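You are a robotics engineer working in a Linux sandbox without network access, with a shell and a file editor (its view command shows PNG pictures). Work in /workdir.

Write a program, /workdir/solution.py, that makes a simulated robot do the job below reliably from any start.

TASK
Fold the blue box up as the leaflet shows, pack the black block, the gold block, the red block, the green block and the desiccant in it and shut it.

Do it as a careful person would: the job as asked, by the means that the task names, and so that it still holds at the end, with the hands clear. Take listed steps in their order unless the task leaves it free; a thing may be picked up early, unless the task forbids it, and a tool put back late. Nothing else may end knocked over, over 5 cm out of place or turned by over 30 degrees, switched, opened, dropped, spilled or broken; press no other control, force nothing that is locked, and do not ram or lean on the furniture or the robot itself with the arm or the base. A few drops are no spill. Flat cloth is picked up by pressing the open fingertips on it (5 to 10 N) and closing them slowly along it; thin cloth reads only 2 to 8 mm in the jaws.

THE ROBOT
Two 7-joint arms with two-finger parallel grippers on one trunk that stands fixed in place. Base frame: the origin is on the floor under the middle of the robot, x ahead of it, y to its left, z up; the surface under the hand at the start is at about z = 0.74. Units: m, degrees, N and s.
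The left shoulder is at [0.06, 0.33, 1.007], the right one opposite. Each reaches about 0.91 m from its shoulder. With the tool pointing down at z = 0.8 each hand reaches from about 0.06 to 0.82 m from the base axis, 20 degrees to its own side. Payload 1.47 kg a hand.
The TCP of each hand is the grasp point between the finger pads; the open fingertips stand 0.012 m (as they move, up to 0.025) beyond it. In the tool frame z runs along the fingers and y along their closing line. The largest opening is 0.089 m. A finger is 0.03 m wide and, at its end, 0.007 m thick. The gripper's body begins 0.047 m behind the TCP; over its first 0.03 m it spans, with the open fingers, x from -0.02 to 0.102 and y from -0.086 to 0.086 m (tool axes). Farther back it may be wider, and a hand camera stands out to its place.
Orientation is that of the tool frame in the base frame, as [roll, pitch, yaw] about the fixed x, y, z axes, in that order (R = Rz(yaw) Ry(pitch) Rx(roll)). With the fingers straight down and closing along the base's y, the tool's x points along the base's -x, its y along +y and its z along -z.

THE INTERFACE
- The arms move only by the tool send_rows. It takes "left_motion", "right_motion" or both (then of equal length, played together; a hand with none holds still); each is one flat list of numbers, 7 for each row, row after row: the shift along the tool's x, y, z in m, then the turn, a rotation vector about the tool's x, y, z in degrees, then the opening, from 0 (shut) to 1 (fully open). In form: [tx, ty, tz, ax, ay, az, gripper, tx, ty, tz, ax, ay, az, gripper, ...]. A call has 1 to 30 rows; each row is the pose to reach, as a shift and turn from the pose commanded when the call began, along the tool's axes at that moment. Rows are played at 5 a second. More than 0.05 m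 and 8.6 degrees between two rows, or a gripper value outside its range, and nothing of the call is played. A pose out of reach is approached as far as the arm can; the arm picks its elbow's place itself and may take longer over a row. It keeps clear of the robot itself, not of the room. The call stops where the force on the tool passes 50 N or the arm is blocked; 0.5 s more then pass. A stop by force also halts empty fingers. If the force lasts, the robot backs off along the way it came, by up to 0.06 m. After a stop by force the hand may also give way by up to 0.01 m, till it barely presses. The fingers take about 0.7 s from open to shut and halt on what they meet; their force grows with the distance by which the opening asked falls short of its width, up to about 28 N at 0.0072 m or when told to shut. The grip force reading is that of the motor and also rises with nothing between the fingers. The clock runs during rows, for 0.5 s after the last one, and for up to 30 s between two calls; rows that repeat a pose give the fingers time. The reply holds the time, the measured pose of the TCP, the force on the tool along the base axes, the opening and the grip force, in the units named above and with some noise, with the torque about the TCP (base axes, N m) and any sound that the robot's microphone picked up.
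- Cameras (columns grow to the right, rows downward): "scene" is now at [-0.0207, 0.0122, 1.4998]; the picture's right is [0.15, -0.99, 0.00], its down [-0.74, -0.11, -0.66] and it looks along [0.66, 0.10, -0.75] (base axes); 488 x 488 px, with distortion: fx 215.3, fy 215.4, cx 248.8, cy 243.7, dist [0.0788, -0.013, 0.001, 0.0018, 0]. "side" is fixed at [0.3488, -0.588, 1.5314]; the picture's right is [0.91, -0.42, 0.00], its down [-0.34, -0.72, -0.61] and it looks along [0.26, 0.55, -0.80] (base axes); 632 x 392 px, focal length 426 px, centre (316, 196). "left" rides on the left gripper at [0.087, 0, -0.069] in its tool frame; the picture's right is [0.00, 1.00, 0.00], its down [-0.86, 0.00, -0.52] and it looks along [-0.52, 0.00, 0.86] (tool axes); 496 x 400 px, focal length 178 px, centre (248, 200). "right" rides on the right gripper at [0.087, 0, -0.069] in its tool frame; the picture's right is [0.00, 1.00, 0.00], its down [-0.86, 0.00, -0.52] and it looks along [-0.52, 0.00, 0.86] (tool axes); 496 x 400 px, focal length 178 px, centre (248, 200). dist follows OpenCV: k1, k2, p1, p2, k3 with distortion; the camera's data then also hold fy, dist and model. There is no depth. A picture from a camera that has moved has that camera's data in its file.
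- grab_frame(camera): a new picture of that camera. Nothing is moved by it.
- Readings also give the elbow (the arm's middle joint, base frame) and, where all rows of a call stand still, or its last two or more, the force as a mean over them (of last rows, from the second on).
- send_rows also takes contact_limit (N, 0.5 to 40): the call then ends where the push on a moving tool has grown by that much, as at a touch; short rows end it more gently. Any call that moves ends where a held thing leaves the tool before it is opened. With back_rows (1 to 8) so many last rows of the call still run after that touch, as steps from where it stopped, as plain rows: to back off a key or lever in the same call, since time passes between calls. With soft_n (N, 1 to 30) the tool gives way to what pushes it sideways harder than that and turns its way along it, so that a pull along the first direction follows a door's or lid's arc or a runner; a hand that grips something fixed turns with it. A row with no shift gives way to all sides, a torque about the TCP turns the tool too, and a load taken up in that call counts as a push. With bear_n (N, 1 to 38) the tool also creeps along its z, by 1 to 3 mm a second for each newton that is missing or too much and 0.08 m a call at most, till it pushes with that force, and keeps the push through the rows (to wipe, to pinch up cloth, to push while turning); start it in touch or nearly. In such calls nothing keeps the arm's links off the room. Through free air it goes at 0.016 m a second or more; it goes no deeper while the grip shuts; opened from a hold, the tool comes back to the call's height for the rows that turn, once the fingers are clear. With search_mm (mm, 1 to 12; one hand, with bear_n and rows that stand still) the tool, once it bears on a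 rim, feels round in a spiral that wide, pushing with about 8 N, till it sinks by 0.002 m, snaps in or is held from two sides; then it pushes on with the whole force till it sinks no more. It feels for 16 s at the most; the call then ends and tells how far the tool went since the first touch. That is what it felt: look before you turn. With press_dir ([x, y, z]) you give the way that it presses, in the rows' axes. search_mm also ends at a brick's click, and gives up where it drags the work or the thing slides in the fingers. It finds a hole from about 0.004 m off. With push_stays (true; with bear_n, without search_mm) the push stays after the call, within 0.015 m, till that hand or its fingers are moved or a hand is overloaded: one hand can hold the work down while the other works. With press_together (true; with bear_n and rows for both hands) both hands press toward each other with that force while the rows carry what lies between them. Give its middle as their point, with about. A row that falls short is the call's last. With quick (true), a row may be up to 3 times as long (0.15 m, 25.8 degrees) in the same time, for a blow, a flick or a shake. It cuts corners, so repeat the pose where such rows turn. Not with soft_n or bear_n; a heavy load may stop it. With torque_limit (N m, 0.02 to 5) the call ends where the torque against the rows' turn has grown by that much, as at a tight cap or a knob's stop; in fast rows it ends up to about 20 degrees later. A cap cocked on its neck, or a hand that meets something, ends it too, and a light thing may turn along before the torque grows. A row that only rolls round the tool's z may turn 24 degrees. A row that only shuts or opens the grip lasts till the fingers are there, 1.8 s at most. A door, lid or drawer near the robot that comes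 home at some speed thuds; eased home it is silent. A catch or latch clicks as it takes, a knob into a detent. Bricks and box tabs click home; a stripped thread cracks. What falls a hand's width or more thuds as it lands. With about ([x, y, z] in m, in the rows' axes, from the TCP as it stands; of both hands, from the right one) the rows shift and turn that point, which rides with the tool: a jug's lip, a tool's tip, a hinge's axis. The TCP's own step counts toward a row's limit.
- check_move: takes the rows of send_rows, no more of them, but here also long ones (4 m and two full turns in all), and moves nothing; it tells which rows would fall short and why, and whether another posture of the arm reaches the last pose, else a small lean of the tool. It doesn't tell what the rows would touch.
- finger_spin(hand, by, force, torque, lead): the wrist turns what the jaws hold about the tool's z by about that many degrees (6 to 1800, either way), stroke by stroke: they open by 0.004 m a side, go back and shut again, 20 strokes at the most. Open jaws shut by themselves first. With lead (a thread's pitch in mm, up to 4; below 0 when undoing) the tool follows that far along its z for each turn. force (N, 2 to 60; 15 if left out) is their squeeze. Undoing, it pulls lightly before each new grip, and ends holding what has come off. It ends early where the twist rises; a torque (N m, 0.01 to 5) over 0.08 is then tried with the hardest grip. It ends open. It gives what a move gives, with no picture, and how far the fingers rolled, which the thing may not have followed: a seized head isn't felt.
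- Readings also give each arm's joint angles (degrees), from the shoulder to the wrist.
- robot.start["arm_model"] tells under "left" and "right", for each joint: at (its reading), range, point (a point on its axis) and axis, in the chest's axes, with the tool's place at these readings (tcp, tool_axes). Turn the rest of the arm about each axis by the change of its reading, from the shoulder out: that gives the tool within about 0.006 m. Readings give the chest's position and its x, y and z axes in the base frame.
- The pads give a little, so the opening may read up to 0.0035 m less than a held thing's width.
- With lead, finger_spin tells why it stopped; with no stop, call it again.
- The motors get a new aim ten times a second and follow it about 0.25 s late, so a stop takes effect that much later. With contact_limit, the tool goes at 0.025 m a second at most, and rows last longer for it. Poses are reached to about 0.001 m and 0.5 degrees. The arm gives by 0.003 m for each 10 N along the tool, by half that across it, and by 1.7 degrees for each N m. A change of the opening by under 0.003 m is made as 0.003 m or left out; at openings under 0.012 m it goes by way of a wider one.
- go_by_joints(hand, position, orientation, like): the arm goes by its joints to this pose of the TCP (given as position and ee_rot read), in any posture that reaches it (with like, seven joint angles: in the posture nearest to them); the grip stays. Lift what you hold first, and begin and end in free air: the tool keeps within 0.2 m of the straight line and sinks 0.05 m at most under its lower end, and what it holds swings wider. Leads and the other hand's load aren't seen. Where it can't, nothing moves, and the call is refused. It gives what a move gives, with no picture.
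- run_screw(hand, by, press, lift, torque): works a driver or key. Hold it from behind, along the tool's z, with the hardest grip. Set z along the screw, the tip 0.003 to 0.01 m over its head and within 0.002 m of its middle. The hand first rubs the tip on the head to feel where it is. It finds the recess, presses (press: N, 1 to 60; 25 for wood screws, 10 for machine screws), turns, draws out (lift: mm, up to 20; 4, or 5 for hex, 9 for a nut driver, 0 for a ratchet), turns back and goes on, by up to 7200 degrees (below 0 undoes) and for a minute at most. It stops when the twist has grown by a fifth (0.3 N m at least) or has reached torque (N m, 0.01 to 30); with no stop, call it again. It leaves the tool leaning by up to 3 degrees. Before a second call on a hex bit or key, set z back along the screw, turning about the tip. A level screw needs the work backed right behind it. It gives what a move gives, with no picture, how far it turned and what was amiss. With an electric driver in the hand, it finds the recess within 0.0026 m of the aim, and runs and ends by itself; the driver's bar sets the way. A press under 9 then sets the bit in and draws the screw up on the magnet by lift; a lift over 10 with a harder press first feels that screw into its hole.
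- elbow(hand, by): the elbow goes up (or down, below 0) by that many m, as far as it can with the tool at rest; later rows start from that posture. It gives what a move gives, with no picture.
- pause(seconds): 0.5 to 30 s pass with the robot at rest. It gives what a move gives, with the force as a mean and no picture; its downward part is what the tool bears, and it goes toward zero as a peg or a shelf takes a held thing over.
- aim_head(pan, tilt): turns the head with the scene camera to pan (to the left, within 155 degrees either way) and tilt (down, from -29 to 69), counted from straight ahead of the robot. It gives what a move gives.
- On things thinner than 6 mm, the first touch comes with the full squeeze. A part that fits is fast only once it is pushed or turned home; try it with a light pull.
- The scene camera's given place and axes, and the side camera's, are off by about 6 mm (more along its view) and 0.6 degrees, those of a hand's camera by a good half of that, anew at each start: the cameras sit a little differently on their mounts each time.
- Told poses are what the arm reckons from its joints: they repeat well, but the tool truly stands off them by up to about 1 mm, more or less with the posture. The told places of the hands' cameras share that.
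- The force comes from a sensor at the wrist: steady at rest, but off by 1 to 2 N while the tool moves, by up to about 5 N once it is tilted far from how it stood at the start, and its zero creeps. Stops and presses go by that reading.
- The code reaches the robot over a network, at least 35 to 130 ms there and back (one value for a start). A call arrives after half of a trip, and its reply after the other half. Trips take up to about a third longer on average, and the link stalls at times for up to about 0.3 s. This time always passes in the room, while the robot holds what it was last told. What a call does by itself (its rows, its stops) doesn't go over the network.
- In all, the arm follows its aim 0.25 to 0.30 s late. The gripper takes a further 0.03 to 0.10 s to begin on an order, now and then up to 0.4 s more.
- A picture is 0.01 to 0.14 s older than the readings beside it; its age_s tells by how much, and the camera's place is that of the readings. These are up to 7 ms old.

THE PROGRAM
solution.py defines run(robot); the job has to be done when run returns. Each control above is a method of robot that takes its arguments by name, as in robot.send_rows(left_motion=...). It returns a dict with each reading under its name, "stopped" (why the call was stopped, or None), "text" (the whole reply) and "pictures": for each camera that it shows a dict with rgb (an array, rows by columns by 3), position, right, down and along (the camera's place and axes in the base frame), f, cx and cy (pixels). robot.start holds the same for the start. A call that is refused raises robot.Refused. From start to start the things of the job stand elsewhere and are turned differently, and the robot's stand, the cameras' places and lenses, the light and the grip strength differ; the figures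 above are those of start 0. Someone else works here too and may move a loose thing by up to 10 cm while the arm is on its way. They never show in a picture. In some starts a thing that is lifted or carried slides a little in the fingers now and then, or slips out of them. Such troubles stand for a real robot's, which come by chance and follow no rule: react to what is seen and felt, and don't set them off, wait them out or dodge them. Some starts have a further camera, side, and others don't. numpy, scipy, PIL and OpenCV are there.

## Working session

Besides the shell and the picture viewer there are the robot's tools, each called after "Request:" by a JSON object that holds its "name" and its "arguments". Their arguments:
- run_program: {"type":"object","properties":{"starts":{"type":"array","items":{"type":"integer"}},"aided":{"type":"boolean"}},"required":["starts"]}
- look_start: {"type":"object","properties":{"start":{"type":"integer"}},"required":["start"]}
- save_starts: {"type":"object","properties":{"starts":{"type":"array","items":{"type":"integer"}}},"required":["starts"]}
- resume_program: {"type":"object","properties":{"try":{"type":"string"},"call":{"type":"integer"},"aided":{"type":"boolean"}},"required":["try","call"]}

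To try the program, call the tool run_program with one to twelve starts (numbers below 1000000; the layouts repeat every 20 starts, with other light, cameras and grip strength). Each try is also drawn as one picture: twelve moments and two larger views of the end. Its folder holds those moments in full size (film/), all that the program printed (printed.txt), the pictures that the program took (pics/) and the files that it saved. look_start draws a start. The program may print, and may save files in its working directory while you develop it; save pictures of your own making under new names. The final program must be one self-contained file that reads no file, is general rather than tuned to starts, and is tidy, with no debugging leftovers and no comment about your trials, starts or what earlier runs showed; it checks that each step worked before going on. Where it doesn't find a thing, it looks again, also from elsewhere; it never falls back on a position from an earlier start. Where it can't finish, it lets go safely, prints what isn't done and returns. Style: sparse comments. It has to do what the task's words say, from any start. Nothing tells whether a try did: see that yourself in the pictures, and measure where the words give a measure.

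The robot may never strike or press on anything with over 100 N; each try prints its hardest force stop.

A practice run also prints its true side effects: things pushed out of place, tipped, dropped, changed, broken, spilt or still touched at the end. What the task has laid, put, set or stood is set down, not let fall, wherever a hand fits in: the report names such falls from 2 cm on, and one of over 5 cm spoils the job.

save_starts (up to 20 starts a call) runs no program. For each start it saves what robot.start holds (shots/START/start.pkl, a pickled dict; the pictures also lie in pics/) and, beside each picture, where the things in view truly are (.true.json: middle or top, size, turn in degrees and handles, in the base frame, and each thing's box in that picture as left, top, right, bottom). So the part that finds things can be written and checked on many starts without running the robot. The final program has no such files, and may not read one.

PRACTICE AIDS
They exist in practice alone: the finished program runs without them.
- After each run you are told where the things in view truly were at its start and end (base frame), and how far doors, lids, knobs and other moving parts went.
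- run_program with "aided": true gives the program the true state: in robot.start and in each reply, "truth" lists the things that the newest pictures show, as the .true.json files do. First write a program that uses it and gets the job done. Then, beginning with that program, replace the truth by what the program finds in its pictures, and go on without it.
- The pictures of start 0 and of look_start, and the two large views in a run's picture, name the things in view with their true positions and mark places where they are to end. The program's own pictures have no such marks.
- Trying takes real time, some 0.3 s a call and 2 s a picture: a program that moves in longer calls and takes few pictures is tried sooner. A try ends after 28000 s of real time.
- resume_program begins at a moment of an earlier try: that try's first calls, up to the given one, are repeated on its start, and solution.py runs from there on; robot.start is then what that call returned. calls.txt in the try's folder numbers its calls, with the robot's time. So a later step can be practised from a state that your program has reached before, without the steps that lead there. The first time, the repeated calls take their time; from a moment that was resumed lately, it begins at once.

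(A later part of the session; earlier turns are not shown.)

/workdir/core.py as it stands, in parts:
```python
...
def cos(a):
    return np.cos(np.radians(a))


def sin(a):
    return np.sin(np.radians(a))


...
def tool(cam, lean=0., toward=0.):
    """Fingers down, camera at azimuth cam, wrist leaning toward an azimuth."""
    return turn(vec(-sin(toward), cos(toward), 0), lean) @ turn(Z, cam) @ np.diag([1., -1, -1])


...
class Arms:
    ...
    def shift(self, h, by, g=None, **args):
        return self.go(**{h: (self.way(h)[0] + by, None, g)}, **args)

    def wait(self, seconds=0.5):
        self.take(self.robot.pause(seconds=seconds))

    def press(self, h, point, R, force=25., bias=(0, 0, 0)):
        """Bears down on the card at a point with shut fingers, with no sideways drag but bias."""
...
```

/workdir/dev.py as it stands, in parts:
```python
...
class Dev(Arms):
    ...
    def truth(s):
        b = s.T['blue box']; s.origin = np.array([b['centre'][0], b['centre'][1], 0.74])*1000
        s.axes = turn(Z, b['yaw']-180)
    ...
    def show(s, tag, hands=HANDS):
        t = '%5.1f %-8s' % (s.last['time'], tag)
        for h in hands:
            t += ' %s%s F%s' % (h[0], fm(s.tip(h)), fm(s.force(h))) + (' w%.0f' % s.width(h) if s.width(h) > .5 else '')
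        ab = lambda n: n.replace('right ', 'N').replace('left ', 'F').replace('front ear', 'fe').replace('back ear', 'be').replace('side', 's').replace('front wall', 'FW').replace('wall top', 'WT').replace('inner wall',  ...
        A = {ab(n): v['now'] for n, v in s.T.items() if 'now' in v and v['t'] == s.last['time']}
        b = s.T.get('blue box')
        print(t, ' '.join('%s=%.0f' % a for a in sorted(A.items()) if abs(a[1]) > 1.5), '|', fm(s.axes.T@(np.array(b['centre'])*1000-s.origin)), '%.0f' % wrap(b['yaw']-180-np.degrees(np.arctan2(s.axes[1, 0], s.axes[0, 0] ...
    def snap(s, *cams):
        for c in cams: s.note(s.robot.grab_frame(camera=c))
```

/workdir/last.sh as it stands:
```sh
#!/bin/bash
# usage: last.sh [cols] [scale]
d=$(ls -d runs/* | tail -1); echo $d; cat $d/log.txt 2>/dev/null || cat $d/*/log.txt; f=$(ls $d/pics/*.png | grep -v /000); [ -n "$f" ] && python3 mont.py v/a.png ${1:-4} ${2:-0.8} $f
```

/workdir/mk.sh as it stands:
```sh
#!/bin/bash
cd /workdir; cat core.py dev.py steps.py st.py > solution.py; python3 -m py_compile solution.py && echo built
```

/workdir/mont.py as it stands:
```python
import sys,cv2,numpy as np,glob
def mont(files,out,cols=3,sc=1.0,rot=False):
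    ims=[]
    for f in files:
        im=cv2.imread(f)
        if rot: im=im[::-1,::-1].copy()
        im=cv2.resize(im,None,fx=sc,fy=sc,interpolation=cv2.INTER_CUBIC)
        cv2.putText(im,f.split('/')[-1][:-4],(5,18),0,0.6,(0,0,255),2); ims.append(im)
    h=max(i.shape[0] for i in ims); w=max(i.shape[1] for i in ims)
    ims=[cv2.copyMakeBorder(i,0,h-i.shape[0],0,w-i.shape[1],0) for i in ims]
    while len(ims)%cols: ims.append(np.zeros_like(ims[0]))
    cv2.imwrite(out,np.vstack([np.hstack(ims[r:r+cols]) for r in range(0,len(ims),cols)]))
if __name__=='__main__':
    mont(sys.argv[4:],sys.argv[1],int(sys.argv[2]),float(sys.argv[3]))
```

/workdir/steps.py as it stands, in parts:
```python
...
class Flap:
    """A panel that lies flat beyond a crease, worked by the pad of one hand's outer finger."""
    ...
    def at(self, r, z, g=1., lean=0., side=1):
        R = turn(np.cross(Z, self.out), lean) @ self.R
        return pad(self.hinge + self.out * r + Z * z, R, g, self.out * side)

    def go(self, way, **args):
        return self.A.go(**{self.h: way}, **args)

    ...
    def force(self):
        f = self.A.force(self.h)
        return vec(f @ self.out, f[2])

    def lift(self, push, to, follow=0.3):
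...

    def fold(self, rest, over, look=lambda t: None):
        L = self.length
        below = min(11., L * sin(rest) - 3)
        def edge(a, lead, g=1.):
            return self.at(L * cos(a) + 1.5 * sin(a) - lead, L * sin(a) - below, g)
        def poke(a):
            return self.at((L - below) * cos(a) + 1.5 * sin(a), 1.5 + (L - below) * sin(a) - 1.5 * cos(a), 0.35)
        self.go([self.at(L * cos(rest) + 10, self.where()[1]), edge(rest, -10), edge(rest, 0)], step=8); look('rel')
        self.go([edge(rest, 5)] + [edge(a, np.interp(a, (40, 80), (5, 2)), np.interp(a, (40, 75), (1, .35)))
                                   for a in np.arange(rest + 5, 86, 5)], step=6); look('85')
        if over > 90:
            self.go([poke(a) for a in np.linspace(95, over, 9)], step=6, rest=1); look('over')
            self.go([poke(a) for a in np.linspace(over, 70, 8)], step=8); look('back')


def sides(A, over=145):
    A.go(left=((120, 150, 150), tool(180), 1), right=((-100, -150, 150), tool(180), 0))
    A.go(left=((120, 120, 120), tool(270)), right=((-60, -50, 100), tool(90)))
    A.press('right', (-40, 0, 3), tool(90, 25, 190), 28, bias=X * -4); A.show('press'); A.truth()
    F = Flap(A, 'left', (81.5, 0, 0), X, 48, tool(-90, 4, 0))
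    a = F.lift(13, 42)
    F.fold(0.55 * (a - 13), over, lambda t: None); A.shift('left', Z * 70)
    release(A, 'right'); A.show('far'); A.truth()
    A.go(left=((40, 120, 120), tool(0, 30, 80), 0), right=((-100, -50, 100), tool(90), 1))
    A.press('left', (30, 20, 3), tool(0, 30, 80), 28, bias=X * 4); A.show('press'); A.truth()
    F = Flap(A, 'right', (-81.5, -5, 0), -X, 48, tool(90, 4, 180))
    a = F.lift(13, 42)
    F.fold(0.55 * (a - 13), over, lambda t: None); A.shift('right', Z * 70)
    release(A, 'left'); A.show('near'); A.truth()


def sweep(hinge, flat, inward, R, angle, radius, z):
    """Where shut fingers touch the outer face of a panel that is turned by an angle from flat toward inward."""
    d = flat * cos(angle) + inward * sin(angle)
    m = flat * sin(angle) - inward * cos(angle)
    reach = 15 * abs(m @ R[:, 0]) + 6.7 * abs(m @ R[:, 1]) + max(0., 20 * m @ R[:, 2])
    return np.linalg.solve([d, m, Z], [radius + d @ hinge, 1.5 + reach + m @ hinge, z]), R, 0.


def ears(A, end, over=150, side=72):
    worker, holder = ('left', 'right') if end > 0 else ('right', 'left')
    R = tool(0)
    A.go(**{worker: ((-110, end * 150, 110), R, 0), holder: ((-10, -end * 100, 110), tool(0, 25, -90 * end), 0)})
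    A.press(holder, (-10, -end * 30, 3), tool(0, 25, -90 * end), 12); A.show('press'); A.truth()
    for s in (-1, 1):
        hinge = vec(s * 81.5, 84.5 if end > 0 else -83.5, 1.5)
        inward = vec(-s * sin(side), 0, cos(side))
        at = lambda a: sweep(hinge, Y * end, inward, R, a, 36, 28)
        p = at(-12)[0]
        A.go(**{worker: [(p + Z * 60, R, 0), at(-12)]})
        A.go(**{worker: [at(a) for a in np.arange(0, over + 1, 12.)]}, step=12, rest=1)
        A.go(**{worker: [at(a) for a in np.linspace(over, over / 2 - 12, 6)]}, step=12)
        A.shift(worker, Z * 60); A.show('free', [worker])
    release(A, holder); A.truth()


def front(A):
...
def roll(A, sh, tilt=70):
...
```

View /workdir/v/a.png

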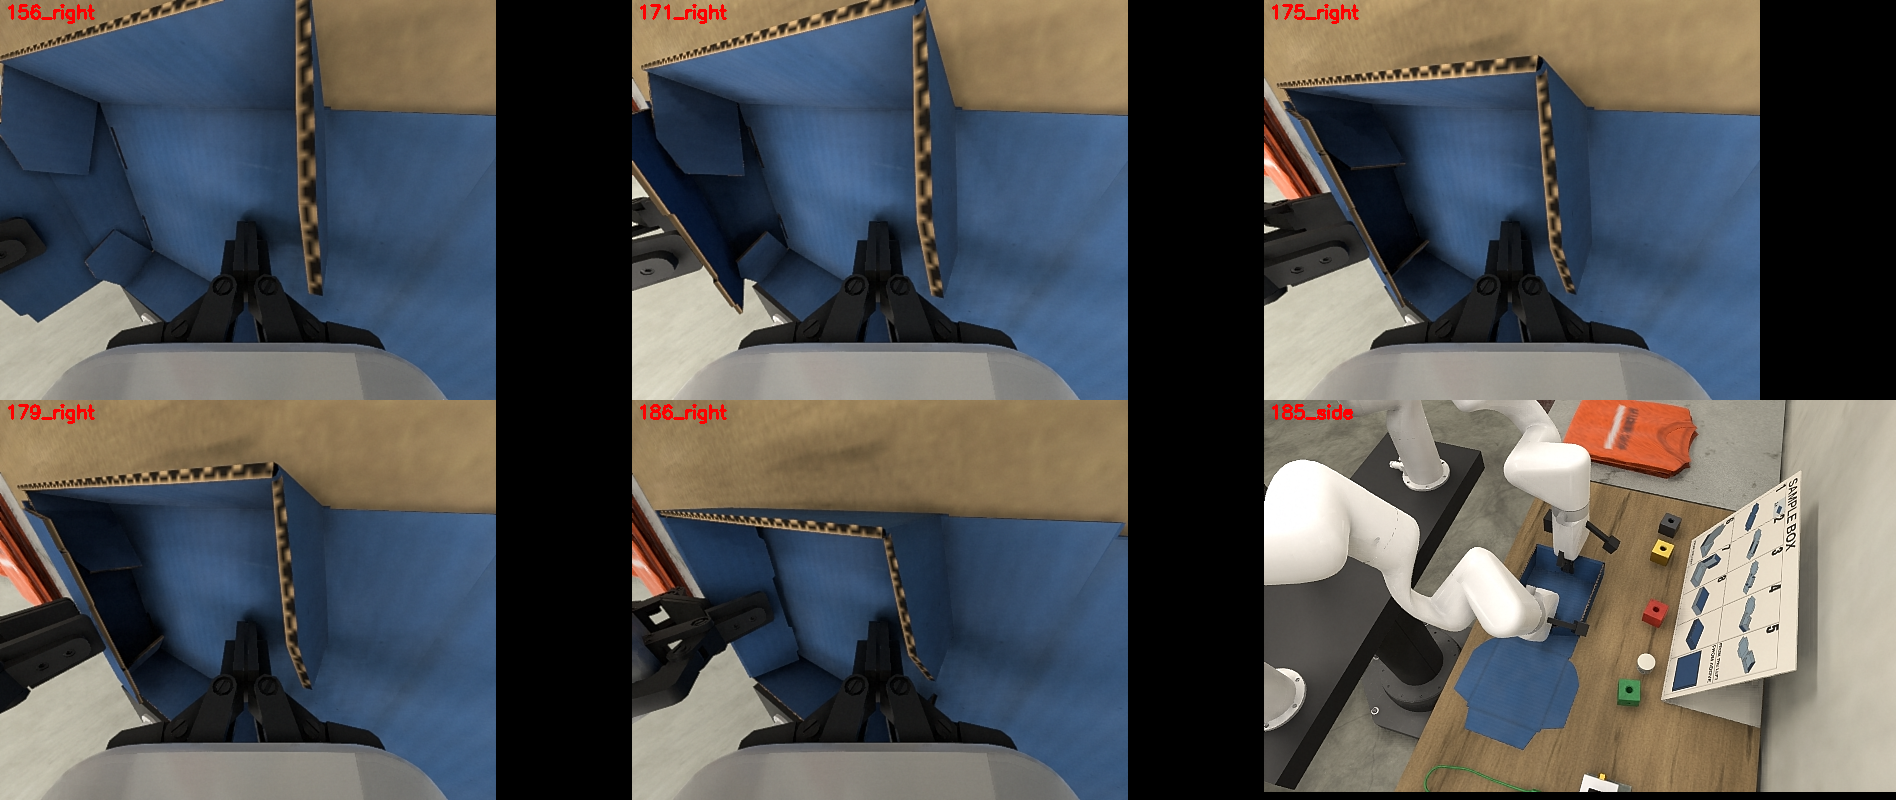

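```bash
cd /workdir && cat > st.py <<'E'

def run(robot):
    A = Dev(robot); A.truth(); A.show('start')
    A.go(left=((120, 150, 150), tool(180), 1), right=((-100, -150, 150), tool(180), 0))
    A.go(left=((120, 120, 120), tool(270)), right=((-60, -50, 100), tool(90)))
    A.press('right', (-40, 0, 3), tool(90, 25, 190), 28, bias=X * -4); A.show('press'); A.truth()
    F = Flap(A, 'left', (81.5, 0, 0), X, 48, tool(-90, 4, 0))
    a = F.lift(13, 42)
    F.fold(0.55 * (a - 13), 0)
    def poke(a, r=38):
        return F.at(r * cos(a) + 1.5 * sin(a), 1.5 + r * sin(a) - 1.5 * cos(a), 0.35)
    sh = lambda t: A.show(t, ['left'])
    F.go([poke(a) for a in np.linspace(95, 125, 6)], step=6, rest=1); sh('125')
    F.go([poke(a) for a in np.linspace(125, 60, 6)], step=6, rest=3); sh('back')
    F.go([poke(a) for a in np.linspace(60, 125, 6)], step=6, rest=1); sh('125')
    F.go([poke(a) for a in np.linspace(125, 60, 6)], step=6, rest=3); sh('back')
    F.go([poke(a) for a in np.linspace(60, 125, 6)], step=6, rest=1); sh('125')
    A.wait(15); sh('held')
    F.go([poke(a) for a in np.linspace(125, 60, 6)], step=6, rest=3); sh('back')
    A.wait(10); sh('waited')
    F.go([poke(a) for a in np.linspace(60, 125, 6)], step=6, rest=1); sh('125')
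    for a in range(130, 200, 5):
        F.go(poke(a), step=6, rest=1); sh(str(a))
        if np.linalg.norm(A.force('left')) > 32: break
    A.snap('right')
    F.go([poke(a) for a in np.linspace(a, 60, 10)], step=6, rest=3); sh('back')
E
./mk.sh
```

```text
built
```

Request:
{"name": "run_program", "arguments": {"starts": [12], "aided": true}}

```text
start 12: the program ran to its end; ended at 102 s after 45 calls; force stops 0; side effects: sb box is still touched; picture: runs/027_start12/film.png
truly, at the start (base frame, m): blue box middle [0.525, 0.058, 0.741], turned 175.0 degrees; black block middle [0.732, 0.325, 0.758], turned 167.0 degrees; blue box inside top [0.525, 0.057, 0.743], turned 175.0 degrees; gold block middle [0.73, 0.235, 0.758], turned -101.0 degrees; red block middle [0.747, 0.068, 0.758], turned -102.0 degrees; green block middle [0.732, -0.123, 0.758], turned 12.0 degrees; desiccant middle [0.752, -0.053, 0.754], turned -65.0 degrees; blue box right lid wing middle [0.41, -0.153, 0.741], turned to 0.0 degrees (shut 90.0, open 0.0); blue box lid middle [0.506, -0.158, 0.741], turned to 0.0 degrees (shut 90.0, open 0.0); blue box right back ear middle [0.409, -0.043, 0.741], turned to 0.0 degrees (shut 90.0, open 0.0); blue box back wall middle [0.515, -0.053, 0.741], turned to -0.0 degrees (shut 90.0, open 0.0); blue box lid flap middle [0.497, -0.259, 0.741], turned to 0.0 degrees (shut 90.0, open 0.0); blue box left lid wing middle [0.601, -0.17, 0.741], turned to 0.0 degrees (shut 90.0, open 0.0); blue box right front ear middle [0.429, 0.18, 0.741], turned to -0.0 degrees (shut 90.0, open 0.0); blue box left back ear middle [0.621, -0.061, 0.741], turned to 0.0 degrees (shut 90.0, open 0.0); blue box right side middle [0.419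, 0.068, 0.741], turned to 0.0 degrees (shut 90.0, open 0.0)
truly, at the end (base frame, m): blue box middle [0.52, 0.06, 0.741], turned 176.0 degrees; black block middle [0.732, 0.325, 0.758], turned 167.0 degrees; blue box inside top [0.52, 0.059, 0.743], turned 176.0 degrees; gold block middle [0.73, 0.235, 0.758], turned -101.0 degrees; red block middle [0.747, 0.068, 0.758], turned -102.0 degrees; green block middle [0.732, -0.123, 0.758], turned 12.0 degrees; desiccant middle [0.752, -0.053, 0.754], turned -65.0 degrees; blue box left side middle [0.599, 0.054, 0.766], turned to 93.8 degrees (shut 90.0, open 0.0); blue box right side middle [0.414, 0.069, 0.742], turned to 0.1 degrees (shut 90.0, open 0.0); blue box left back ear middle [0.609, -0.051, 0.767], turned to -39.5 degrees (shut 90.0, open 0.0); blue box left front ear middle [0.626, 0.158, 0.767], turned to -39.5 degrees (shut 90.0, open 0.0); blue box back wall middle [0.511, -0.051, 0.742], turned to 0.2 degrees (shut 90.0, open 0.0); blue box right back ear middle [0.406, -0.042, 0.742], turned to 0.2 degrees (shut 90.0, open 0.0); blue box front wall middle [0.529, 0.171, 0.742], turned to 0.0 degrees (shut 90.0, open 0.0); blue box right front ear middle [0.423, 0.181, 0.742], turned to -0.0 degrees (shut 90.0, open 0.0); blue box wall top middle [0.531, 0.199, 0.742], turned to -0.0 degrees (shut 90.0, open 0.0)
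truly, parts that move: blue box right lid wing turns from 90 (shut) to 0 (open) degrees: 0 at the start, 0 to 0 on the way, 0 at the end; blue box lid turns from 90 (shut) to 0 (open) degrees: 0 at the start, 0 to 0 on the way, 0 at the end; blue box right back ear turns from 90 (shut) to 0 (open) degrees: 0 at the start, 0 to 0.2 on the way, 0.2 at the end; blue box back wall turns from 90 (shut) to 0 (open) degrees: -0 at the start, -0 to 0.2 on the way, 0.2 at the end; blue box lid flap turns from 90 (shut) to 0 (open) degrees: 0 at the start, 0 to 0 on the way, 0 at the end; blue box left lid wing turns from 90 (shut) to 0 (open) degrees: 0 at the start, 0 to 0 on the way, 0 at the end; blue box right front ear turns from 90 (shut) to 0 (open) degrees: -0 at the start, -0 to -0 on the way, -0 at the end; blue box left back ear turns from 90 (shut) to 0 (open) degrees: 0 at the start, -76.3 to 0.1 on the way, -39.5 at the end
```

```bash
cd /workdir && ./last.sh 1 1
```

```text
runs/027_start12
  0.0 start    l[-132 153 276] F[0.0 0.0 0.0] w89 r[-61 -176 224] F[0.0 0.0 0.0] w89  | [0.0 0.0 1.0] 0  
 14.8 press    l[119 120 120] F[0.1 0.0 0.2] w89 r[-42 0.1 4.1] F[3.4 -1.5 29]  | [-1.0 -0.1 1.0] 0  
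  edge [46 4.5] [13.5 0.0]
  lift 4:13,1.0 8:13,2.4 12:13,4.0 18:12,5.2 24:11,5.0 27:-0,0.1
 34.7 125      l[47 -0.1 38] F[3.0 0.5 3.7] w32 Fs=115 | [-4.2 1.6 1.0] 0  
 38.2 back     l[85 0.0 34] F[1.0 0.1 -0.3] w32 Fs=64 | [-4.2 1.6 1.0] 0  
 41.2 125      l[45 -0.4 36] F[4.1 -0.1 1.1] w32 Fs=118 | [-4.2 1.6 1.0] 1  
 45.4 back     l[84 -0.2 34] F[0.4 0.0 0.0] w32 Fs=64 | [-4.2 1.6 1.0] 1  
 48.4 125      l[45 0.2 37] F[3.0 -0.4 2.3] w32 Fs=118 | [-4.2 1.6 1.0] 1  
 64.0 held     l[45 0.3 37] F[2.4 -0.3 2.2] w32 Fs=118 | [-4.2 1.6 1.0] 1  
 67.4 back     l[84 0.4 35] F[-0.2 0.3 0.3] w31 Fs=70 | [-4.2 1.6 1.0] 1  
 78.0 waited   l[84 0.4 35] F[-0.3 0.3 0.3] w31 Fs=70 | [-4.2 1.6 1.0] 1  
 81.0 125      l[45 0.1 36] F[2.2 0.3 2.1] w32 Fs=119 | [-4.2 1.6 1.0] 1  
 82.2 130      l[42 0.2 35] F[1.9 0.3 3.1] w32 Fs=124 | [-4.2 1.6 1.0] 1  
 83.2 135      l[39 0.0 33] F[1.8 0.5 3.4] w32 Fs=129 | [-4.2 1.6 1.0] 1  
 84.2 140      l[37 -0.0 30] F[2.8 -0.2 2.3] w32 Fs=134 | [-4.2 1.6 1.0] 1  
 85.2 145      l[37 0.1 30] F[2.9 -0.0 4.8] w32 Fs=135 | [-4.2 1.6 1.0] 1  
 86.2 150      l[35 -0.2 28] F[4.0 -0.1 6.4] w32 Fbe=-6 Ffe=-6 Fs=138 | [-4.2 1.6 1.0] 1  
 87.3 155      l[34 0.1 28] F[3.5 0.3 8.7] w32 Fbe=-10 Ffe=-10 Fs=140 | [-4.2 1.6 1.0] 1  
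 88.4 160      l[34 -0.0 26] F[3.2 0.4 10.4] w32 Fbe=-15 Ffe=-15 Fs=142 | [-4.2 1.6 1.0] 1  
 89.4 165      l[35 0.1 24] F[4.3 0.8 12.4] w32 Fbe=-20 Ffe=-20 Fs=144 | [-4.2 1.6 1.0] 1  
 90.4 170      l[34 -0.2 22] F[5.5 0.3 13.9] w33 Fbe=-28 Ffe=-28 Fs=147 | [-4.2 1.6 1.0] 1  
 91.4 175      l[35 -0.0 20] F[7.0 0.6 14.6] w33 Fbe=-35 Ffe=-35 Fs=149 | [-4.2 1.6 1.0] 1  
 92.4 180      l[35 -0.0 17.2] F[7.4 1.2 15.3] w33 Fbe=-54 Ffe=-54 Fs=154 | [-4.2 1.6 1.0] 1  
 93.5 185      l[35 -0.2 14.3] F[8.8 1.1 15.8] w33 Fbe=-68 Ffe=-68 Fs=158 | [-4.2 1.6 1.0] 1  
 94.5 190      l[37 -0.1 12.1] F[10.9 1.5 16.4] w34 Fbe=-72 Ffe=-72 Fs=159 | [-4.2 1.6 1.0] 1  
 96.0 195      l[39 -0.2 8.7] F[11.4 0.3 14.8] w35 Fbe=-76 Ffe=-76 Fs=160 | [-4.2 1.6 1.0] 1  
101.7 back     l[85 -0.1 34] F[0.1 0.3 -0.5] w31 Fbe=-40 Ffe=-40 Fs=94 | [-4.2 1.6 1.0] 1  
```

```bash
cd /workdir && grep -n "" runs/027_start12/calls.txt | sed -n 15,24p; cat > st.py <<'E'

def run(robot):
    A = Dev(robot); A.truth(); A.show('start')
    A.go(left=((120, 150, 150), tool(180), 1), right=((-100, -150, 150), tool(180), 0))
    A.go(left=((120, 120, 120), tool(270)), right=((-60, -50, 100), tool(90)))
    A.press('right', (-40, 0, 3), tool(90, 25, 190), 28, bias=X * -4); A.show('press'); A.truth()
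    F = Flap(A, 'left', (81.5, 0, 0), X, 48, tool(-90, 4, 0))
    a = F.lift(13, 42)
    F.fold(0.55 * (a - 13), 0)
    def poke(a, r=38):
        return F.at(r * cos(a) + 1.5 * sin(a), 1.5 + r * sin(a) - 1.5 * cos(a), 0.35)
    sh = lambda t: A.show(t, ['left'])
    for hold in (0, 4, 10, 30, 60, 120):
        F.go([poke(a) for a in np.linspace(85, 148, 8)], step=8, rest=1); sh('in')
        while hold > 0:
            A.wait(min(hold, 30)); hold -= 30
        F.go([poke(a) for a in np.linspace(148, 60, 8)], step=12, rest=3); sh('back')
    A.wait(30); sh('later')
E
./mk.sh
```

```text
15:15 23.1 s send_rows
16:16 24.3 s send_rows
17:17 26.3 s send_rows
18:18 28.7 s send_rows
19:19 32.5 s send_rows
20:20 34.7 s send_rows
21:21 38.2 s send_rows
22:22 41.2 s send_rows
23:23 45.4 s send_rows
24:24 48.4 s send_rows
built
```

Request:
{"name": "run_program", "arguments": {"starts": [12], "aided": true}}

```text
start 12: the program ran to its end; ended at 326 s after 42 calls; force stops 0; side effects: sb box is still touched; picture: runs/028_start12/film.png
truly, at the start (base frame, m): blue box middle [0.525, 0.058, 0.741], turned 175.0 degrees; black block middle [0.732, 0.325, 0.758], turned 167.0 degrees; blue box inside top [0.525, 0.057, 0.743], turned 175.0 degrees; gold block middle [0.73, 0.235, 0.758], turned -101.0 degrees; red block middle [0.747, 0.068, 0.758], turned -102.0 degrees; green block middle [0.732, -0.123, 0.758], turned 12.0 degrees; desiccant middle [0.752, -0.053, 0.754], turned -65.0 degrees; blue box right lid wing middle [0.41, -0.153, 0.741], turned to 0.0 degrees (shut 90.0, open 0.0); blue box lid middle [0.506, -0.158, 0.741], turned to 0.0 degrees (shut 90.0, open 0.0); blue box right back ear middle [0.409, -0.043, 0.741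], turned to 0.0 degrees (shut 90.0, open 0.0); blue box back wall middle [0.515, -0.053, 0.741], turned to -0.0 degrees (shut 90.0, open 0.0); blue box lid flap middle [0.497, -0.259, 0.741], turned to 0.0 degrees (shut 90.0, open 0.0); blue box left lid wing middle [0.601, -0.17, 0.741], turned to 0.0 degrees (shut 90.0, open 0.0); blue box right front ear middle [0.429, 0.18, 0.741], turned to -0.0 degrees (shut 90.0, open 0.0); blue box left back ear middle [0.621, -0.061, 0.741], turned to 0.0 degrees (shut 90.0, open 0.0); blue box right side middle [0.419, 0.068, 0.741], turned to 0.0 degrees (shut 90.0, open 0.0)
truly, at the end (base frame, m): blue box middle [0.519, 0.061, 0.741], turned 175.0 degrees; black block middle [0.732, 0.325, 0.758], turned 167.0 degrees; blue box inside top [0.519, 0.06, 0.743], turned 175.0 degrees; gold block middle [0.73, 0.235, 0.758], turned -101.0 degrees; red block middle [0.747, 0.068, 0.758], turned -102.0 degrees; green block middle [0.732, -0.123, 0.758], turned 12.0 degrees; desiccant middle [0.752, -0.053, 0.754], turned -65.0 degrees; blue box left side middle [0.604, 0.055, 0.766], turned to 81.6 degrees (shut 90.0, open 0.0); blue box right side middle [0.414, 0.07, 0.742], turned to 0.2 degrees (shut 90.0, open 0.0); blue box left back ear middle [0.596, -0.056, 0.766], turned to -0.9 degrees (shut 90.0, open 0.0); blue box left front ear middle [0.614, 0.167, 0.766], turned to -0.9 degrees (shut 90.0, open 0.0); blue box back wall middle [0.511, -0.05, 0.742], turned to 0.2 degrees (shut 90.0, open 0.0); blue box right back ear middle [0.405, -0.041, 0.742], turned to 0.3 degrees (shut 90.0, open 0.0); blue box front wall middle [0.528, 0.172, 0.742], turned to 0.0 degrees (shut 90.0, open 0.0); blue box right front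 ear middle [0.423, 0.182, 0.742], turned to -0.0 degrees (shut 90.0, open 0.0); blue box wall top middle [0.53, 0.2, 0.742], turned to -0.0 degrees (shut 90.0, open 0.0)
truly, parts that move: blue box right lid wing turns from 90 (shut) to 0 (open) degrees: 0 at the start, 0 to 0 on the way, 0 at the end; blue box lid turns from 90 (shut) to 0 (open) degrees: 0 at the start, 0 to 0 on the way, 0 at the end; blue box right back ear turns from 90 (shut) to 0 (open) degrees: 0 at the start, 0 to 0.3 on the way, 0.3 at the end; blue box back wall turns from 90 (shut) to 0 (open) degrees: -0 at the start, -0 to 0.2 on the way, 0.2 at the end; blue box lid flap turns from 90 (shut) to 0 (open) degrees: 0 at the start, 0 to 0 on the way, 0 at the end; blue box left lid wing turns from 90 (shut) to 0 (open) degrees: 0 at the start, 0 to 0 on the way, 0 at the end; blue box right front ear turns from 90 (shut) to 0 (open) degrees: -0 at the start, -0 to -0 on the way, -0 at the end; blue box left back ear turns from 90 (shut) to 0 (open) degrees: 0 at the start, -5.2 to 0 on the way, -0.9 at the end
```

```bash
cd /workdir && ./last.sh 1 1
```

```text
runs/028_start12
  0.0 start    l[-132 153 276] F[0.0 0.0 0.0] w89 r[-61 -176 224] F[0.0 0.0 0.0] w89  | [0.0 0.0 1.0] 0  
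 13.6 press    l[120 120 120] F[0.1 0.1 -0.1] w89 r[-41 0.3 3.9] F[2.6 -1.5 28]  | [-2.1 0.8 1.0] 0  
  edge [47 5.3] [13.3 -0.3]
  lift 5:13,1.5 9:13,2.6 14:12,3.8 19:12,4.7 25:11,4.5 31:12,4.8 37:12,4.8 42:11,4.8
 35.4 in       l[36 -0.1 30] F[2.0 0.1 6.2] w32 Fs=135 | [-4.2 1.6 1.0] 1  
 38.2 back     l[84 -0.1 36] F[-0.2 0.3 0.3] w32 Fs=70 | [-4.2 1.6 1.0] 1  
 41.1 in       l[36 0.5 30] F[3.6 0.5 5.3] w32 Fbe=-3 Ffe=-3 Fs=136 | [-4.2 1.6 1.0] 1  
 48.5 back     l[85 0.2 36] F[-0.4 0.1 0.0] w32 Fs=80 | [-4.2 1.6 1.0] 1  
 51.3 in       l[36 -0.0 29] F[3.4 0.6 5.0] w32 Fbe=-3 Ffe=-3 Fs=136 | [-4.2 1.6 1.0] 1  
 64.7 back     l[85 -0.2 36] F[-0.7 0.2 0.3] w32 Fs=81 | [-4.2 1.6 1.0] 1  
 67.5 in       l[36 0.1 30] F[2.1 0.4 6.3] w32 Fbe=-3 Ffe=-3 Fs=136 | [-4.2 1.6 1.0] 1  
101.0 back     l[85 0.1 36] F[-0.4 0.3 0.1] w32 Fs=82 | [-4.2 1.6 1.0] 1  
103.8 in       l[36 0.2 29] F[1.8 0.9 6.1] w32 Fbe=-3 Ffe=-3 Fs=136 | [-4.2 1.6 1.0] 1  
167.9 back     l[85 0.4 36] F[-0.6 0.6 0.0] w32 Fs=82 | [-4.2 1.6 1.0] 1  
170.7 in       l[36 0.3 29] F[3.2 1.1 5.2] w32 Fbe=-3 Ffe=-3 Fs=136 | [-4.2 1.6 1.0] 1  
295.8 back     l[84 -0.1 36] F[-0.4 0.4 0.4] w32 Fs=82 | [-4.2 1.6 1.0] 0  
326.4 later    l[84 -0.2 36] F[-0.6 0.3 0.2] w32 Fs=82 | [-4.2 1.6 1.0] 0  
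```

```bash
cd /workdir && python3 - <<'E'
s=open('steps.py').read()
a=s.index("        if over > 90:"); b=s.index("def sides(")
s=s[:a]+'''        if over > 90:
            self.go([poke(a) for a in np.linspace(95, over, 8)], step=8, rest=1); look('over')
            for _ in range(6):
                more = force - np.linalg.norm(self.force())
                if more < 0.7:
                    break
                self.A.shift(self.h, -(self.out * 0.4 + Z) * min(5, more), rest=1); look('more')
            self.A.wait(3)
            self.go([poke(a) for a in np.linspace(over, 75, 6)], step=12, rest=1); look('back')


'''+s[b:]
s=s.replace("def fold(self, rest, over, look=lambda t: None):","def fold(self, rest, over, force=0, look=lambda t: None):")
s=s.replace("F.fold(0.55 * (a - 13), over, lambda t: None)","F.fold(0.55 * (a - 13), over, 13, lambda t: A.show(t, [F.h]))")
s=s.replace("def sides(A, over=145)","def sides(A, over=148)")
s=s.replace("def ears(A, end, over=150, side=72)","def ears(A, end, over=144, side=87)")
s=s.replace("at = lambda a: sweep(hinge, Y * end, inward, R, a, 36, 28)","at = lambda a: sweep(hinge, Y * end, inward, R, a, 40, 14)")
s=s.replace("p = at(-12)[0]","p = at(-24)[0]").replace("(p + Z * 60, R, 0), at(-12)]","(p + Z * 60, R, 0), at(-24)]")
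s=s.replace("step=12, rest=1)\n        A.go(**{worker: [at(a) for a in np.linspace(over, over / 2 - 12, 6)]}","step=12, rest=10); A.show('over', [worker])\n        A.go(**{worker: [at(a) for a in np.linspace(over, over / 2 - 6, 6)]}")
open('steps.py','w').write(s)
E
cat > st.py <<'E'

def run(robot):
    A = Dev(robot); A.truth(); A.show('start')
    sides(A)
    A.go(right=((-100, -100, 120), tool(0), 0))
    ears(A, 1); ears(A, -1)
    sh = front(A)
    roll(A, sh, 80)
    A.snap('right', 'left', 'side'); A.show('end')
E
./mk.sh
```

```text
built
```

Request:
{"name": "run_program", "arguments": {"starts": [12], "aided": true}}

```text
start 12: the program ran to its end; ended at 248 s after 153 calls; force stops 0; side effects: sb box is still touched; sb box inner is still touched; picture: runs/029_start12/film.png
truly, at the start (base frame, m): blue box middle [0.525, 0.058, 0.741], turned 175.0 degrees; black block middle [0.732, 0.325, 0.758], turned 167.0 degrees; blue box inside top [0.525, 0.057, 0.743], turned 175.0 degrees; gold block middle [0.73, 0.235, 0.758], turned -101.0 degrees; red block middle [0.747, 0.068, 0.758], turned -102.0 degrees; green block middle [0.732, -0.123, 0.758], turned 12.0 degrees; desiccant middle [0.752, -0.053, 0.754], turned -65.0 degrees; blue box right lid wing middle [0.41, -0.153, 0.741], turned to 0.0 degrees (shut 90.0, open 0.0); blue box lid middle [0.506, -0.158, 0.741], turned to 0.0 degrees (shut 90.0, open 0.0); blue box right back ear middle [0.409, -0.043, 0.741], turned to 0.0 degrees (shut 90.0, open 0.0); blue box back wall middle [0.515, -0.053, 0.741], turned to -0.0 degrees (shut 90.0, open 0.0); blue box lid flap middle [0.497, -0.259, 0.741], turned to 0.0 degrees (shut 90.0, open 0.0); blue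 box left lid wing middle [0.601, -0.17, 0.741], turned to 0.0 degrees (shut 90.0, open 0.0); blue box right front ear middle [0.429, 0.18, 0.741], turned to -0.0 degrees (shut 90.0, open 0.0); blue box left back ear middle [0.621, -0.061, 0.741], turned to 0.0 degrees (shut 90.0, open 0.0); blue box right side middle [0.419, 0.068, 0.741], turned to 0.0 degrees (shut 90.0, open 0.0)
truly, at the end (base frame, m): blue box middle [0.531, 0.061, 0.741], turned 176.0 degrees; black block middle [0.732, 0.325, 0.758], turned 167.0 degrees; blue box inside top [0.531, 0.06, 0.743], turned 176.0 degrees; gold block middle [0.73, 0.235, 0.758], turned -101.0 degrees; red block middle [0.747, 0.068, 0.758], turned -102.0 degrees; green block middle [0.732, -0.123, 0.758], turned 12.0 degrees; desiccant middle [0.752, -0.053, 0.754], turned -65.0 degrees; blue box wall top middle [0.537, 0.147, 0.791], turned to 82.0 degrees (shut 90.0, open 0.0); blue box inner wall middle [0.535, 0.129, 0.772], turned to 63.5 degrees (shut 90.0, open 0.0); blue box front wall middle [0.537, 0.149, 0.766], turned to 87.4 degrees (shut 90.0, open 0.0); blue box back wall middle [0.523, -0.05, 0.741], turned to 0.0 degrees (shut 90.0, open 0.0); blue box left back ear middle [0.579, -0.031, 0.766], turned to 79.2 degrees (shut 90.0, open 0.0); blue box left front ear middle [0.589, 0.141, 0.767], turned to 89.4 degrees (shut 90.0, open 0.0); blue box right back ear middle [0.47, -0.023, 0.766], turned to 78.3 degrees (shut 90.0, open 0.0); blue box left side middle [0.613, 0.056, 0.766], turned to 88.9 degrees (shut 90.0, open 0.0); blue box right side middle [0.449, 0.067, 0.766], turned to 88.9 degrees (shut 90.0, open 0.0)
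truly, parts that move: blue box right lid wing turns from 90 (shut) to 0 (open) degrees: 0 at the start, 0 to 0 on the way, 0 at the end; blue box lid turns from 90 (shut) to 0 (open) degrees: 0 at the start, 0 to 0 on the way, -0 at the end; blue box right back ear turns from 90 (shut) to 0 (open) degrees: 0 at the start, -27.3 to 140.6 on the way, 78.3 at the end; blue box back wall turns from 90 (shut) to 0 (open) degrees: -0 at the start, -0 to 0.3 on the way, 0 at the end; blue box lid flap turns from 90 (shut) to 0 (open) degrees: 0 at the start, 0 to 0 on the way, 0 at the end; blue box left lid wing turns from 90 (shut) to 0 (open) degrees: 0 at the start, 0 to 0 on the way, 0 at the end; blue box right front ear turns from 90 (shut) to 0 (open) degrees: -0 at the start, -27.3 to 142.7 on the way, 89.4 at the end; blue box left back ear turns from 90 (shut) to 0 (open) degrees: 0 at the start, -21.7 to 142.3 on the way, 79.2 at the end
```

```bash
cd /workdir && ./last.sh 3 1
```

```text
runs/029_start12
  0.0 start    l[-132 153 276] F[0.0 0.0 0.0] w89 r[-61 -176 224] F[0.0 0.0 0.0] w89  | [0.0 0.0 1.0] 0  
 13.8 press    l[119 120 120] F[-0.0 0.1 0.1] w89 r[-42 -0.0 4.1] F[2.8 -1.8 28]  | [-2.0 -0.2 1.0] 0  
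  edge [47 3.9] [11.9 -0.5]
  lift 3:12,1.2 9:13,2.5 13:12,3.6 17:12,4.2 24:11,5.1 29:12,5.0 35:12,5.4 41:11,5.1
 29.8 rel      l[83 0.8 6.5] F[-0.4 -0.7 0.1] w89 Fs=13 | [-4.2 1.6 1.0] 1  
 33.4 85       l[71 0.4 42] F[3.8 -0.6 1.0] w32 Fs=80 | [-4.2 1.6 1.0] 1  
 35.8 over     l[37 0.1 30] F[2.2 -0.1 5.4] w32 Fs=135 | [-4.2 1.6 1.0] 1  
 36.8 more     l[37 -0.4 28] F[2.3 -0.3 8.2] w32 Fbe=-4 Ffe=-4 Fs=137 | [-4.2 1.6 1.0] 1  
 37.8 more     l[36 -0.6 25] F[2.9 -0.2 11.5] w32 Fbe=-11 Ffe=-11 Fs=140 | [-4.2 1.6 1.0] 1  
 38.8 more     l[36 -0.4 24] F[3.4 0.3 11.5] w32 Fbe=-16 Ffe=-16 Fs=142 | [-4.2 1.6 1.0] 1  
 39.8 more     l[36 -0.4 24] F[3.5 -0.3 12.3] w32 Fbe=-18 Ffe=-18 Fs=143 | [-4.2 1.6 1.0] 1  
 45.6 back     l[76 0.7 39] F[-0.2 -0.5 0.2] w31 Fbe=-8 Ffe=-8 Fs=84 | [-4.2 1.6 1.0] 1  
 49.8 far      l[76 0.5 109] F[-0.3 -0.2 0.2] w31 r[-44 0.8 97] F[0.2 0.1 -0.2] Fbe=-8 Ffe=-8 Fs=84 | [-4.2 1.6 1.0] 1  
 62.8 press    l[34 19.5 4.9] F[-10.6 2.7 33] r[-101 -50 100] F[-0.1 0.2 0.1] w89 Fbe=-8 Ffe=-8 Fs=84 | [3.0 0.2 1.0] -1  
  edge [46 0.0] [11.5 3.9]
  lift -1:11,-4.1 1:10,0.6 5:12,2.4 9:12,3.1 15:12,4.4 19:13,5.5 25:15,5.1 31:12,5.5 38:14,5.9 44:15,5.9
 80.8 rel      r[-81 -5.1 6.4] F[-0.1 -0.0 -0.2] w89 Ffe=-8 Fs=84 Ns=14 | [7.1 -0.4 1.0] 1  
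 84.2 85       r[-73 -3.8 38] F[-4.4 0.3 0.8] w32 Ffe=-8 Fs=84 Ns=74 | [7.1 -0.4 1.0] 1  
 86.9 over     r[-33 -3.3 28] F[-3.1 -0.9 5.3] w32 Ffe=-8 Fs=84 Ns=135 | [7.1 -0.4 1.0] 1  
 87.9 more     r[-31 -3.2 26] F[-4.4 -2.1 9.7] w32 Ffe=-8 Fs=84 Nbe=-9 Nfe=-9 Ns=140 | [7.1 -0.4 1.0] 1  
 88.9 more     r[-30 -3.2 24] F[-4.5 -3.1 11.3] w32 Ffe=-8 Fs=84 Nbe=-16 Nfe=-17 Ns=142 | [7.0 0.6 1.0] 1  
 89.9 more     r[-29 -3.1 24] F[-4.5 -2.4 11.0] w32 Ffe=-8 Fs=84 Nbe=-20 Nfe=-20 Ns=144 | [7.0 0.6 1.0] 1  
 90.9 more     r[-29 -3.0 23] F[-4.4 -2.6 11.8] w32 Ffe=-8 Fs=84 Nbe=-23 Nfe=-23 Ns=145 | [7.0 0.6 1.0] 1  
 96.5 back     r[-75 -5.4 39] F[-0.3 -0.0 -0.3] w31 Ffe=-8 Fs=84 Nbe=-11 Nfe=-11 Ns=85 | [7.0 0.6 1.0] 1  
100.9 near     l[39 20 97] F[0.5 -0.2 -0.2] r[-74 -5.2 108] F[-0.1 -0.1 -0.4] w31 Fbe=-8 Ffe=-8 Fs=84 Nbe=-11 Nfe=-11 Ns=85 | [8.0 0.7 1.0] 1  
114.5 press    l[-110 150 110] F[0.2 0.3 -0.6] r[-9.2 -29 3.7] F[-0.5 -0.1 12.3] Fbe=-8 Fs=84 Nbe=-11 Nfe=-11 Ns=85 | [0.0 0.0 1.0] 0  
122.0 over     l[-44 62 13.8] F[0.9 0.1 -0.9] Fbe=-8 Fs=84 Nbe=-11 Nfe=143 Ns=84 | [0.0 0.0 1.0] 0  
125.1 free     l[-51 114 74] F[0.4 0.6 -0.9] Fbe=-8 Fs=84 Nbe=-11 Nfe=80 Ns=82 | [0.0 0.0 1.0] 0  
133.1 over     l[45 62 13.8] F[-0.1 0.4 -0.5] Ffe=140 Fs=83 Nbe=-11 Nfe=80 Ns=82 | [0.0 0.0 1.0] 0  
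136.1 free     l[52 113 74] F[0.6 0.1 -1.0] Fbe=-8 Ffe=78 Fs=82 Nbe=-11 Ns=82 | [0.0 0.0 1.0] 0  
146.2 press    l[-9.4 30 4.5] F[-0.8 0.0 11.2] r[-110 -150 111] F[-0.1 -0.1 0.7] Ffe=78 Fs=82 Nbe=-11 Nfe=80 Ns=82 | [0.0 0.0 1.0] 0  
153.7 over     r[-44 -61 14.7] F[0.2 -0.9 0.4] Ffe=78 Fs=82 Nbe=141 Nfe=80 Ns=85 | [0.0 0.0 1.0] 0  
156.7 free     r[-51 -113 74] F[-0.1 -0.1 -0.1] Ffe=78 Fs=82 Nbe=79 Nfe=80 Ns=82 | [0.0 0.0 1.0] 0  
164.9 over     r[44 -61 14.2] F[-0.9 -0.4 0.5] Fbe=142 Ffe=78 Fs=81 Nbe=79 Nfe=80 Ns=82 | [0.0 0.0 1.0] 0  
168.1 free     r[51 -113 75] F[0.1 -0.3 0.4] Fbe=80 Ffe=78 Fs=80 Nfe=80 Ns=82 | [0.0 0.0 1.0] 0  
  edge [54 1.2] [7.2 4.3]
  lift 0:7,-4.3 3:8,0.4 9:9,1.1 15:9,1.1 21:10,1.8 25:9,2.2 30:10,3.0 36:9,3.0 43:7,3.1 48:10,3.0 54:7,2.9
197.5 lift [0.7 124 29] [-0.4 6.7 4.4] w89 -0 29 27 - 80 80 78
206.6 grip [1.0 138 31] [1.2 1.6 0.9] w3 4 66 20 - 80 80 78
210.6 up [0.6 91 77] [-2.0 4.0 5.8] w3 83 14 -7 - 79 88 88
214.8 free [1.1 98 125] [-0.0 0.2 0.0] w89 40 33 3 80 79 - 78
216.9 behind [0.9 162 65] [0.0 0.0 0.0] w0 40 33 3 80 79 - 78
220.3 a30 [-0.3 76 86] [0.3 1.0 0.6] w0 74 47 7 - 78 86 86
221.5 a45 [-0.1 78 75] [0.3 0.4 1.8] w23 75 55 10 - 78 86 86
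222.7 a60 [0.1 81 61] [-0.1 -0.2 2.9] w48 76 62 14 - 79 86 87
223.7 a70 [0.2 78 56] [-0.3 0.2 5.1] w49 77 65 18 - 81 88 89
225.3 a80 [0.4 75 50] [-1.1 0.0 5.5] w47 79 69 20 - 82 93 93
   !! 227.0 ['stopped in row 2 (left hand): the held thing left the tool; the commanded pose is now the measured one']
227.0 a85 [0.9 75 48] [-0.0 0.6 2.8] w45 83 71 18 - 84 95 96
228.5 w82 [1.3 71 46] [0.3 2.1 4.1] w39 90 70 16 - 85 101 101
229.3 w85 [1.3 70 46] [-0.3 3.6 4.3] w40 91 70 15 - 85 102 102
230.2 w87 [1.5 70 46] [-0.2 5.2 2.8] w40 91 70 15 - 85 102 102
231.0 w90 [1.7 69 46] [0.0 7.1 4.3] w40 91 70 15 - 85 102 102
232.1 a95 [2.3 68 45] [-2.4 6.7 9.1] w38 91 68 23 - 86 102 102
233.1 a105 [2.7 68 43] [-2.9 6.0 12.6] w37 91 60 40 - 86 101 101
   !! 234.9 ['stopped in row 2 (left hand): the held thing left the tool; the commanded pose is now the measured one']
234.9 a115 [2.0 68 36] [0.1 0.4 1.3] w36 90 70 47 - 87 94 94
   !! 236.9 ['stopped in row 2 (left hand): the held thing left the tool; the commanded pose is now the measured one']
236.9 a125 [-0.0 68 32] [0.4 -0.4 0.4] w33 87 80 49 - 88 89 89
238.2 a135 [1.4 70 30] [0.9 -0.3 2.4] w32 87 86 48 - 89 89 89
239.7 a145 [1.3 73 27] [0.6 -1.3 2.5] w30 88 87 55 - 89 89 89
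   !! 241.4 ['stopped in row 2 (left hand): the held thing left the tool; the commanded pose is now the measured one']
241.4 a155 [1.3 75 24] [0.1 -0.2 0.5] w24 88 89 63 - 89 90 90
242.5 a165 [1.2 77 23] [1.4 -1.6 3.6] w20 89 94 67 - 90 90 90
244.0 a175 [1.3 78 23] [0.4 -3.2 6.2] w19 89 91 70 - 89 90 90
245.4 squeeze [1.4 79 24] [-0.6 -3.0 8.6] w18 89 87 77 - 89 90 90
247.7 open [-0.4 83 18.0] [0.0 -0.3 1.2] w45 87 82 64 - 89 89 89
247.7 end      l[-0.4 83 18.0] F[0.0 -0.3 1.2] w45 r[3.1 -51 5.4] F[0.1 -0.3 0.7] FW=87 Fbe=79 Ffe=89 Fs=89 IW=64 Nbe=78 Nfe=89 WT=82 | [0.7 4.1 1.0] 0  
```

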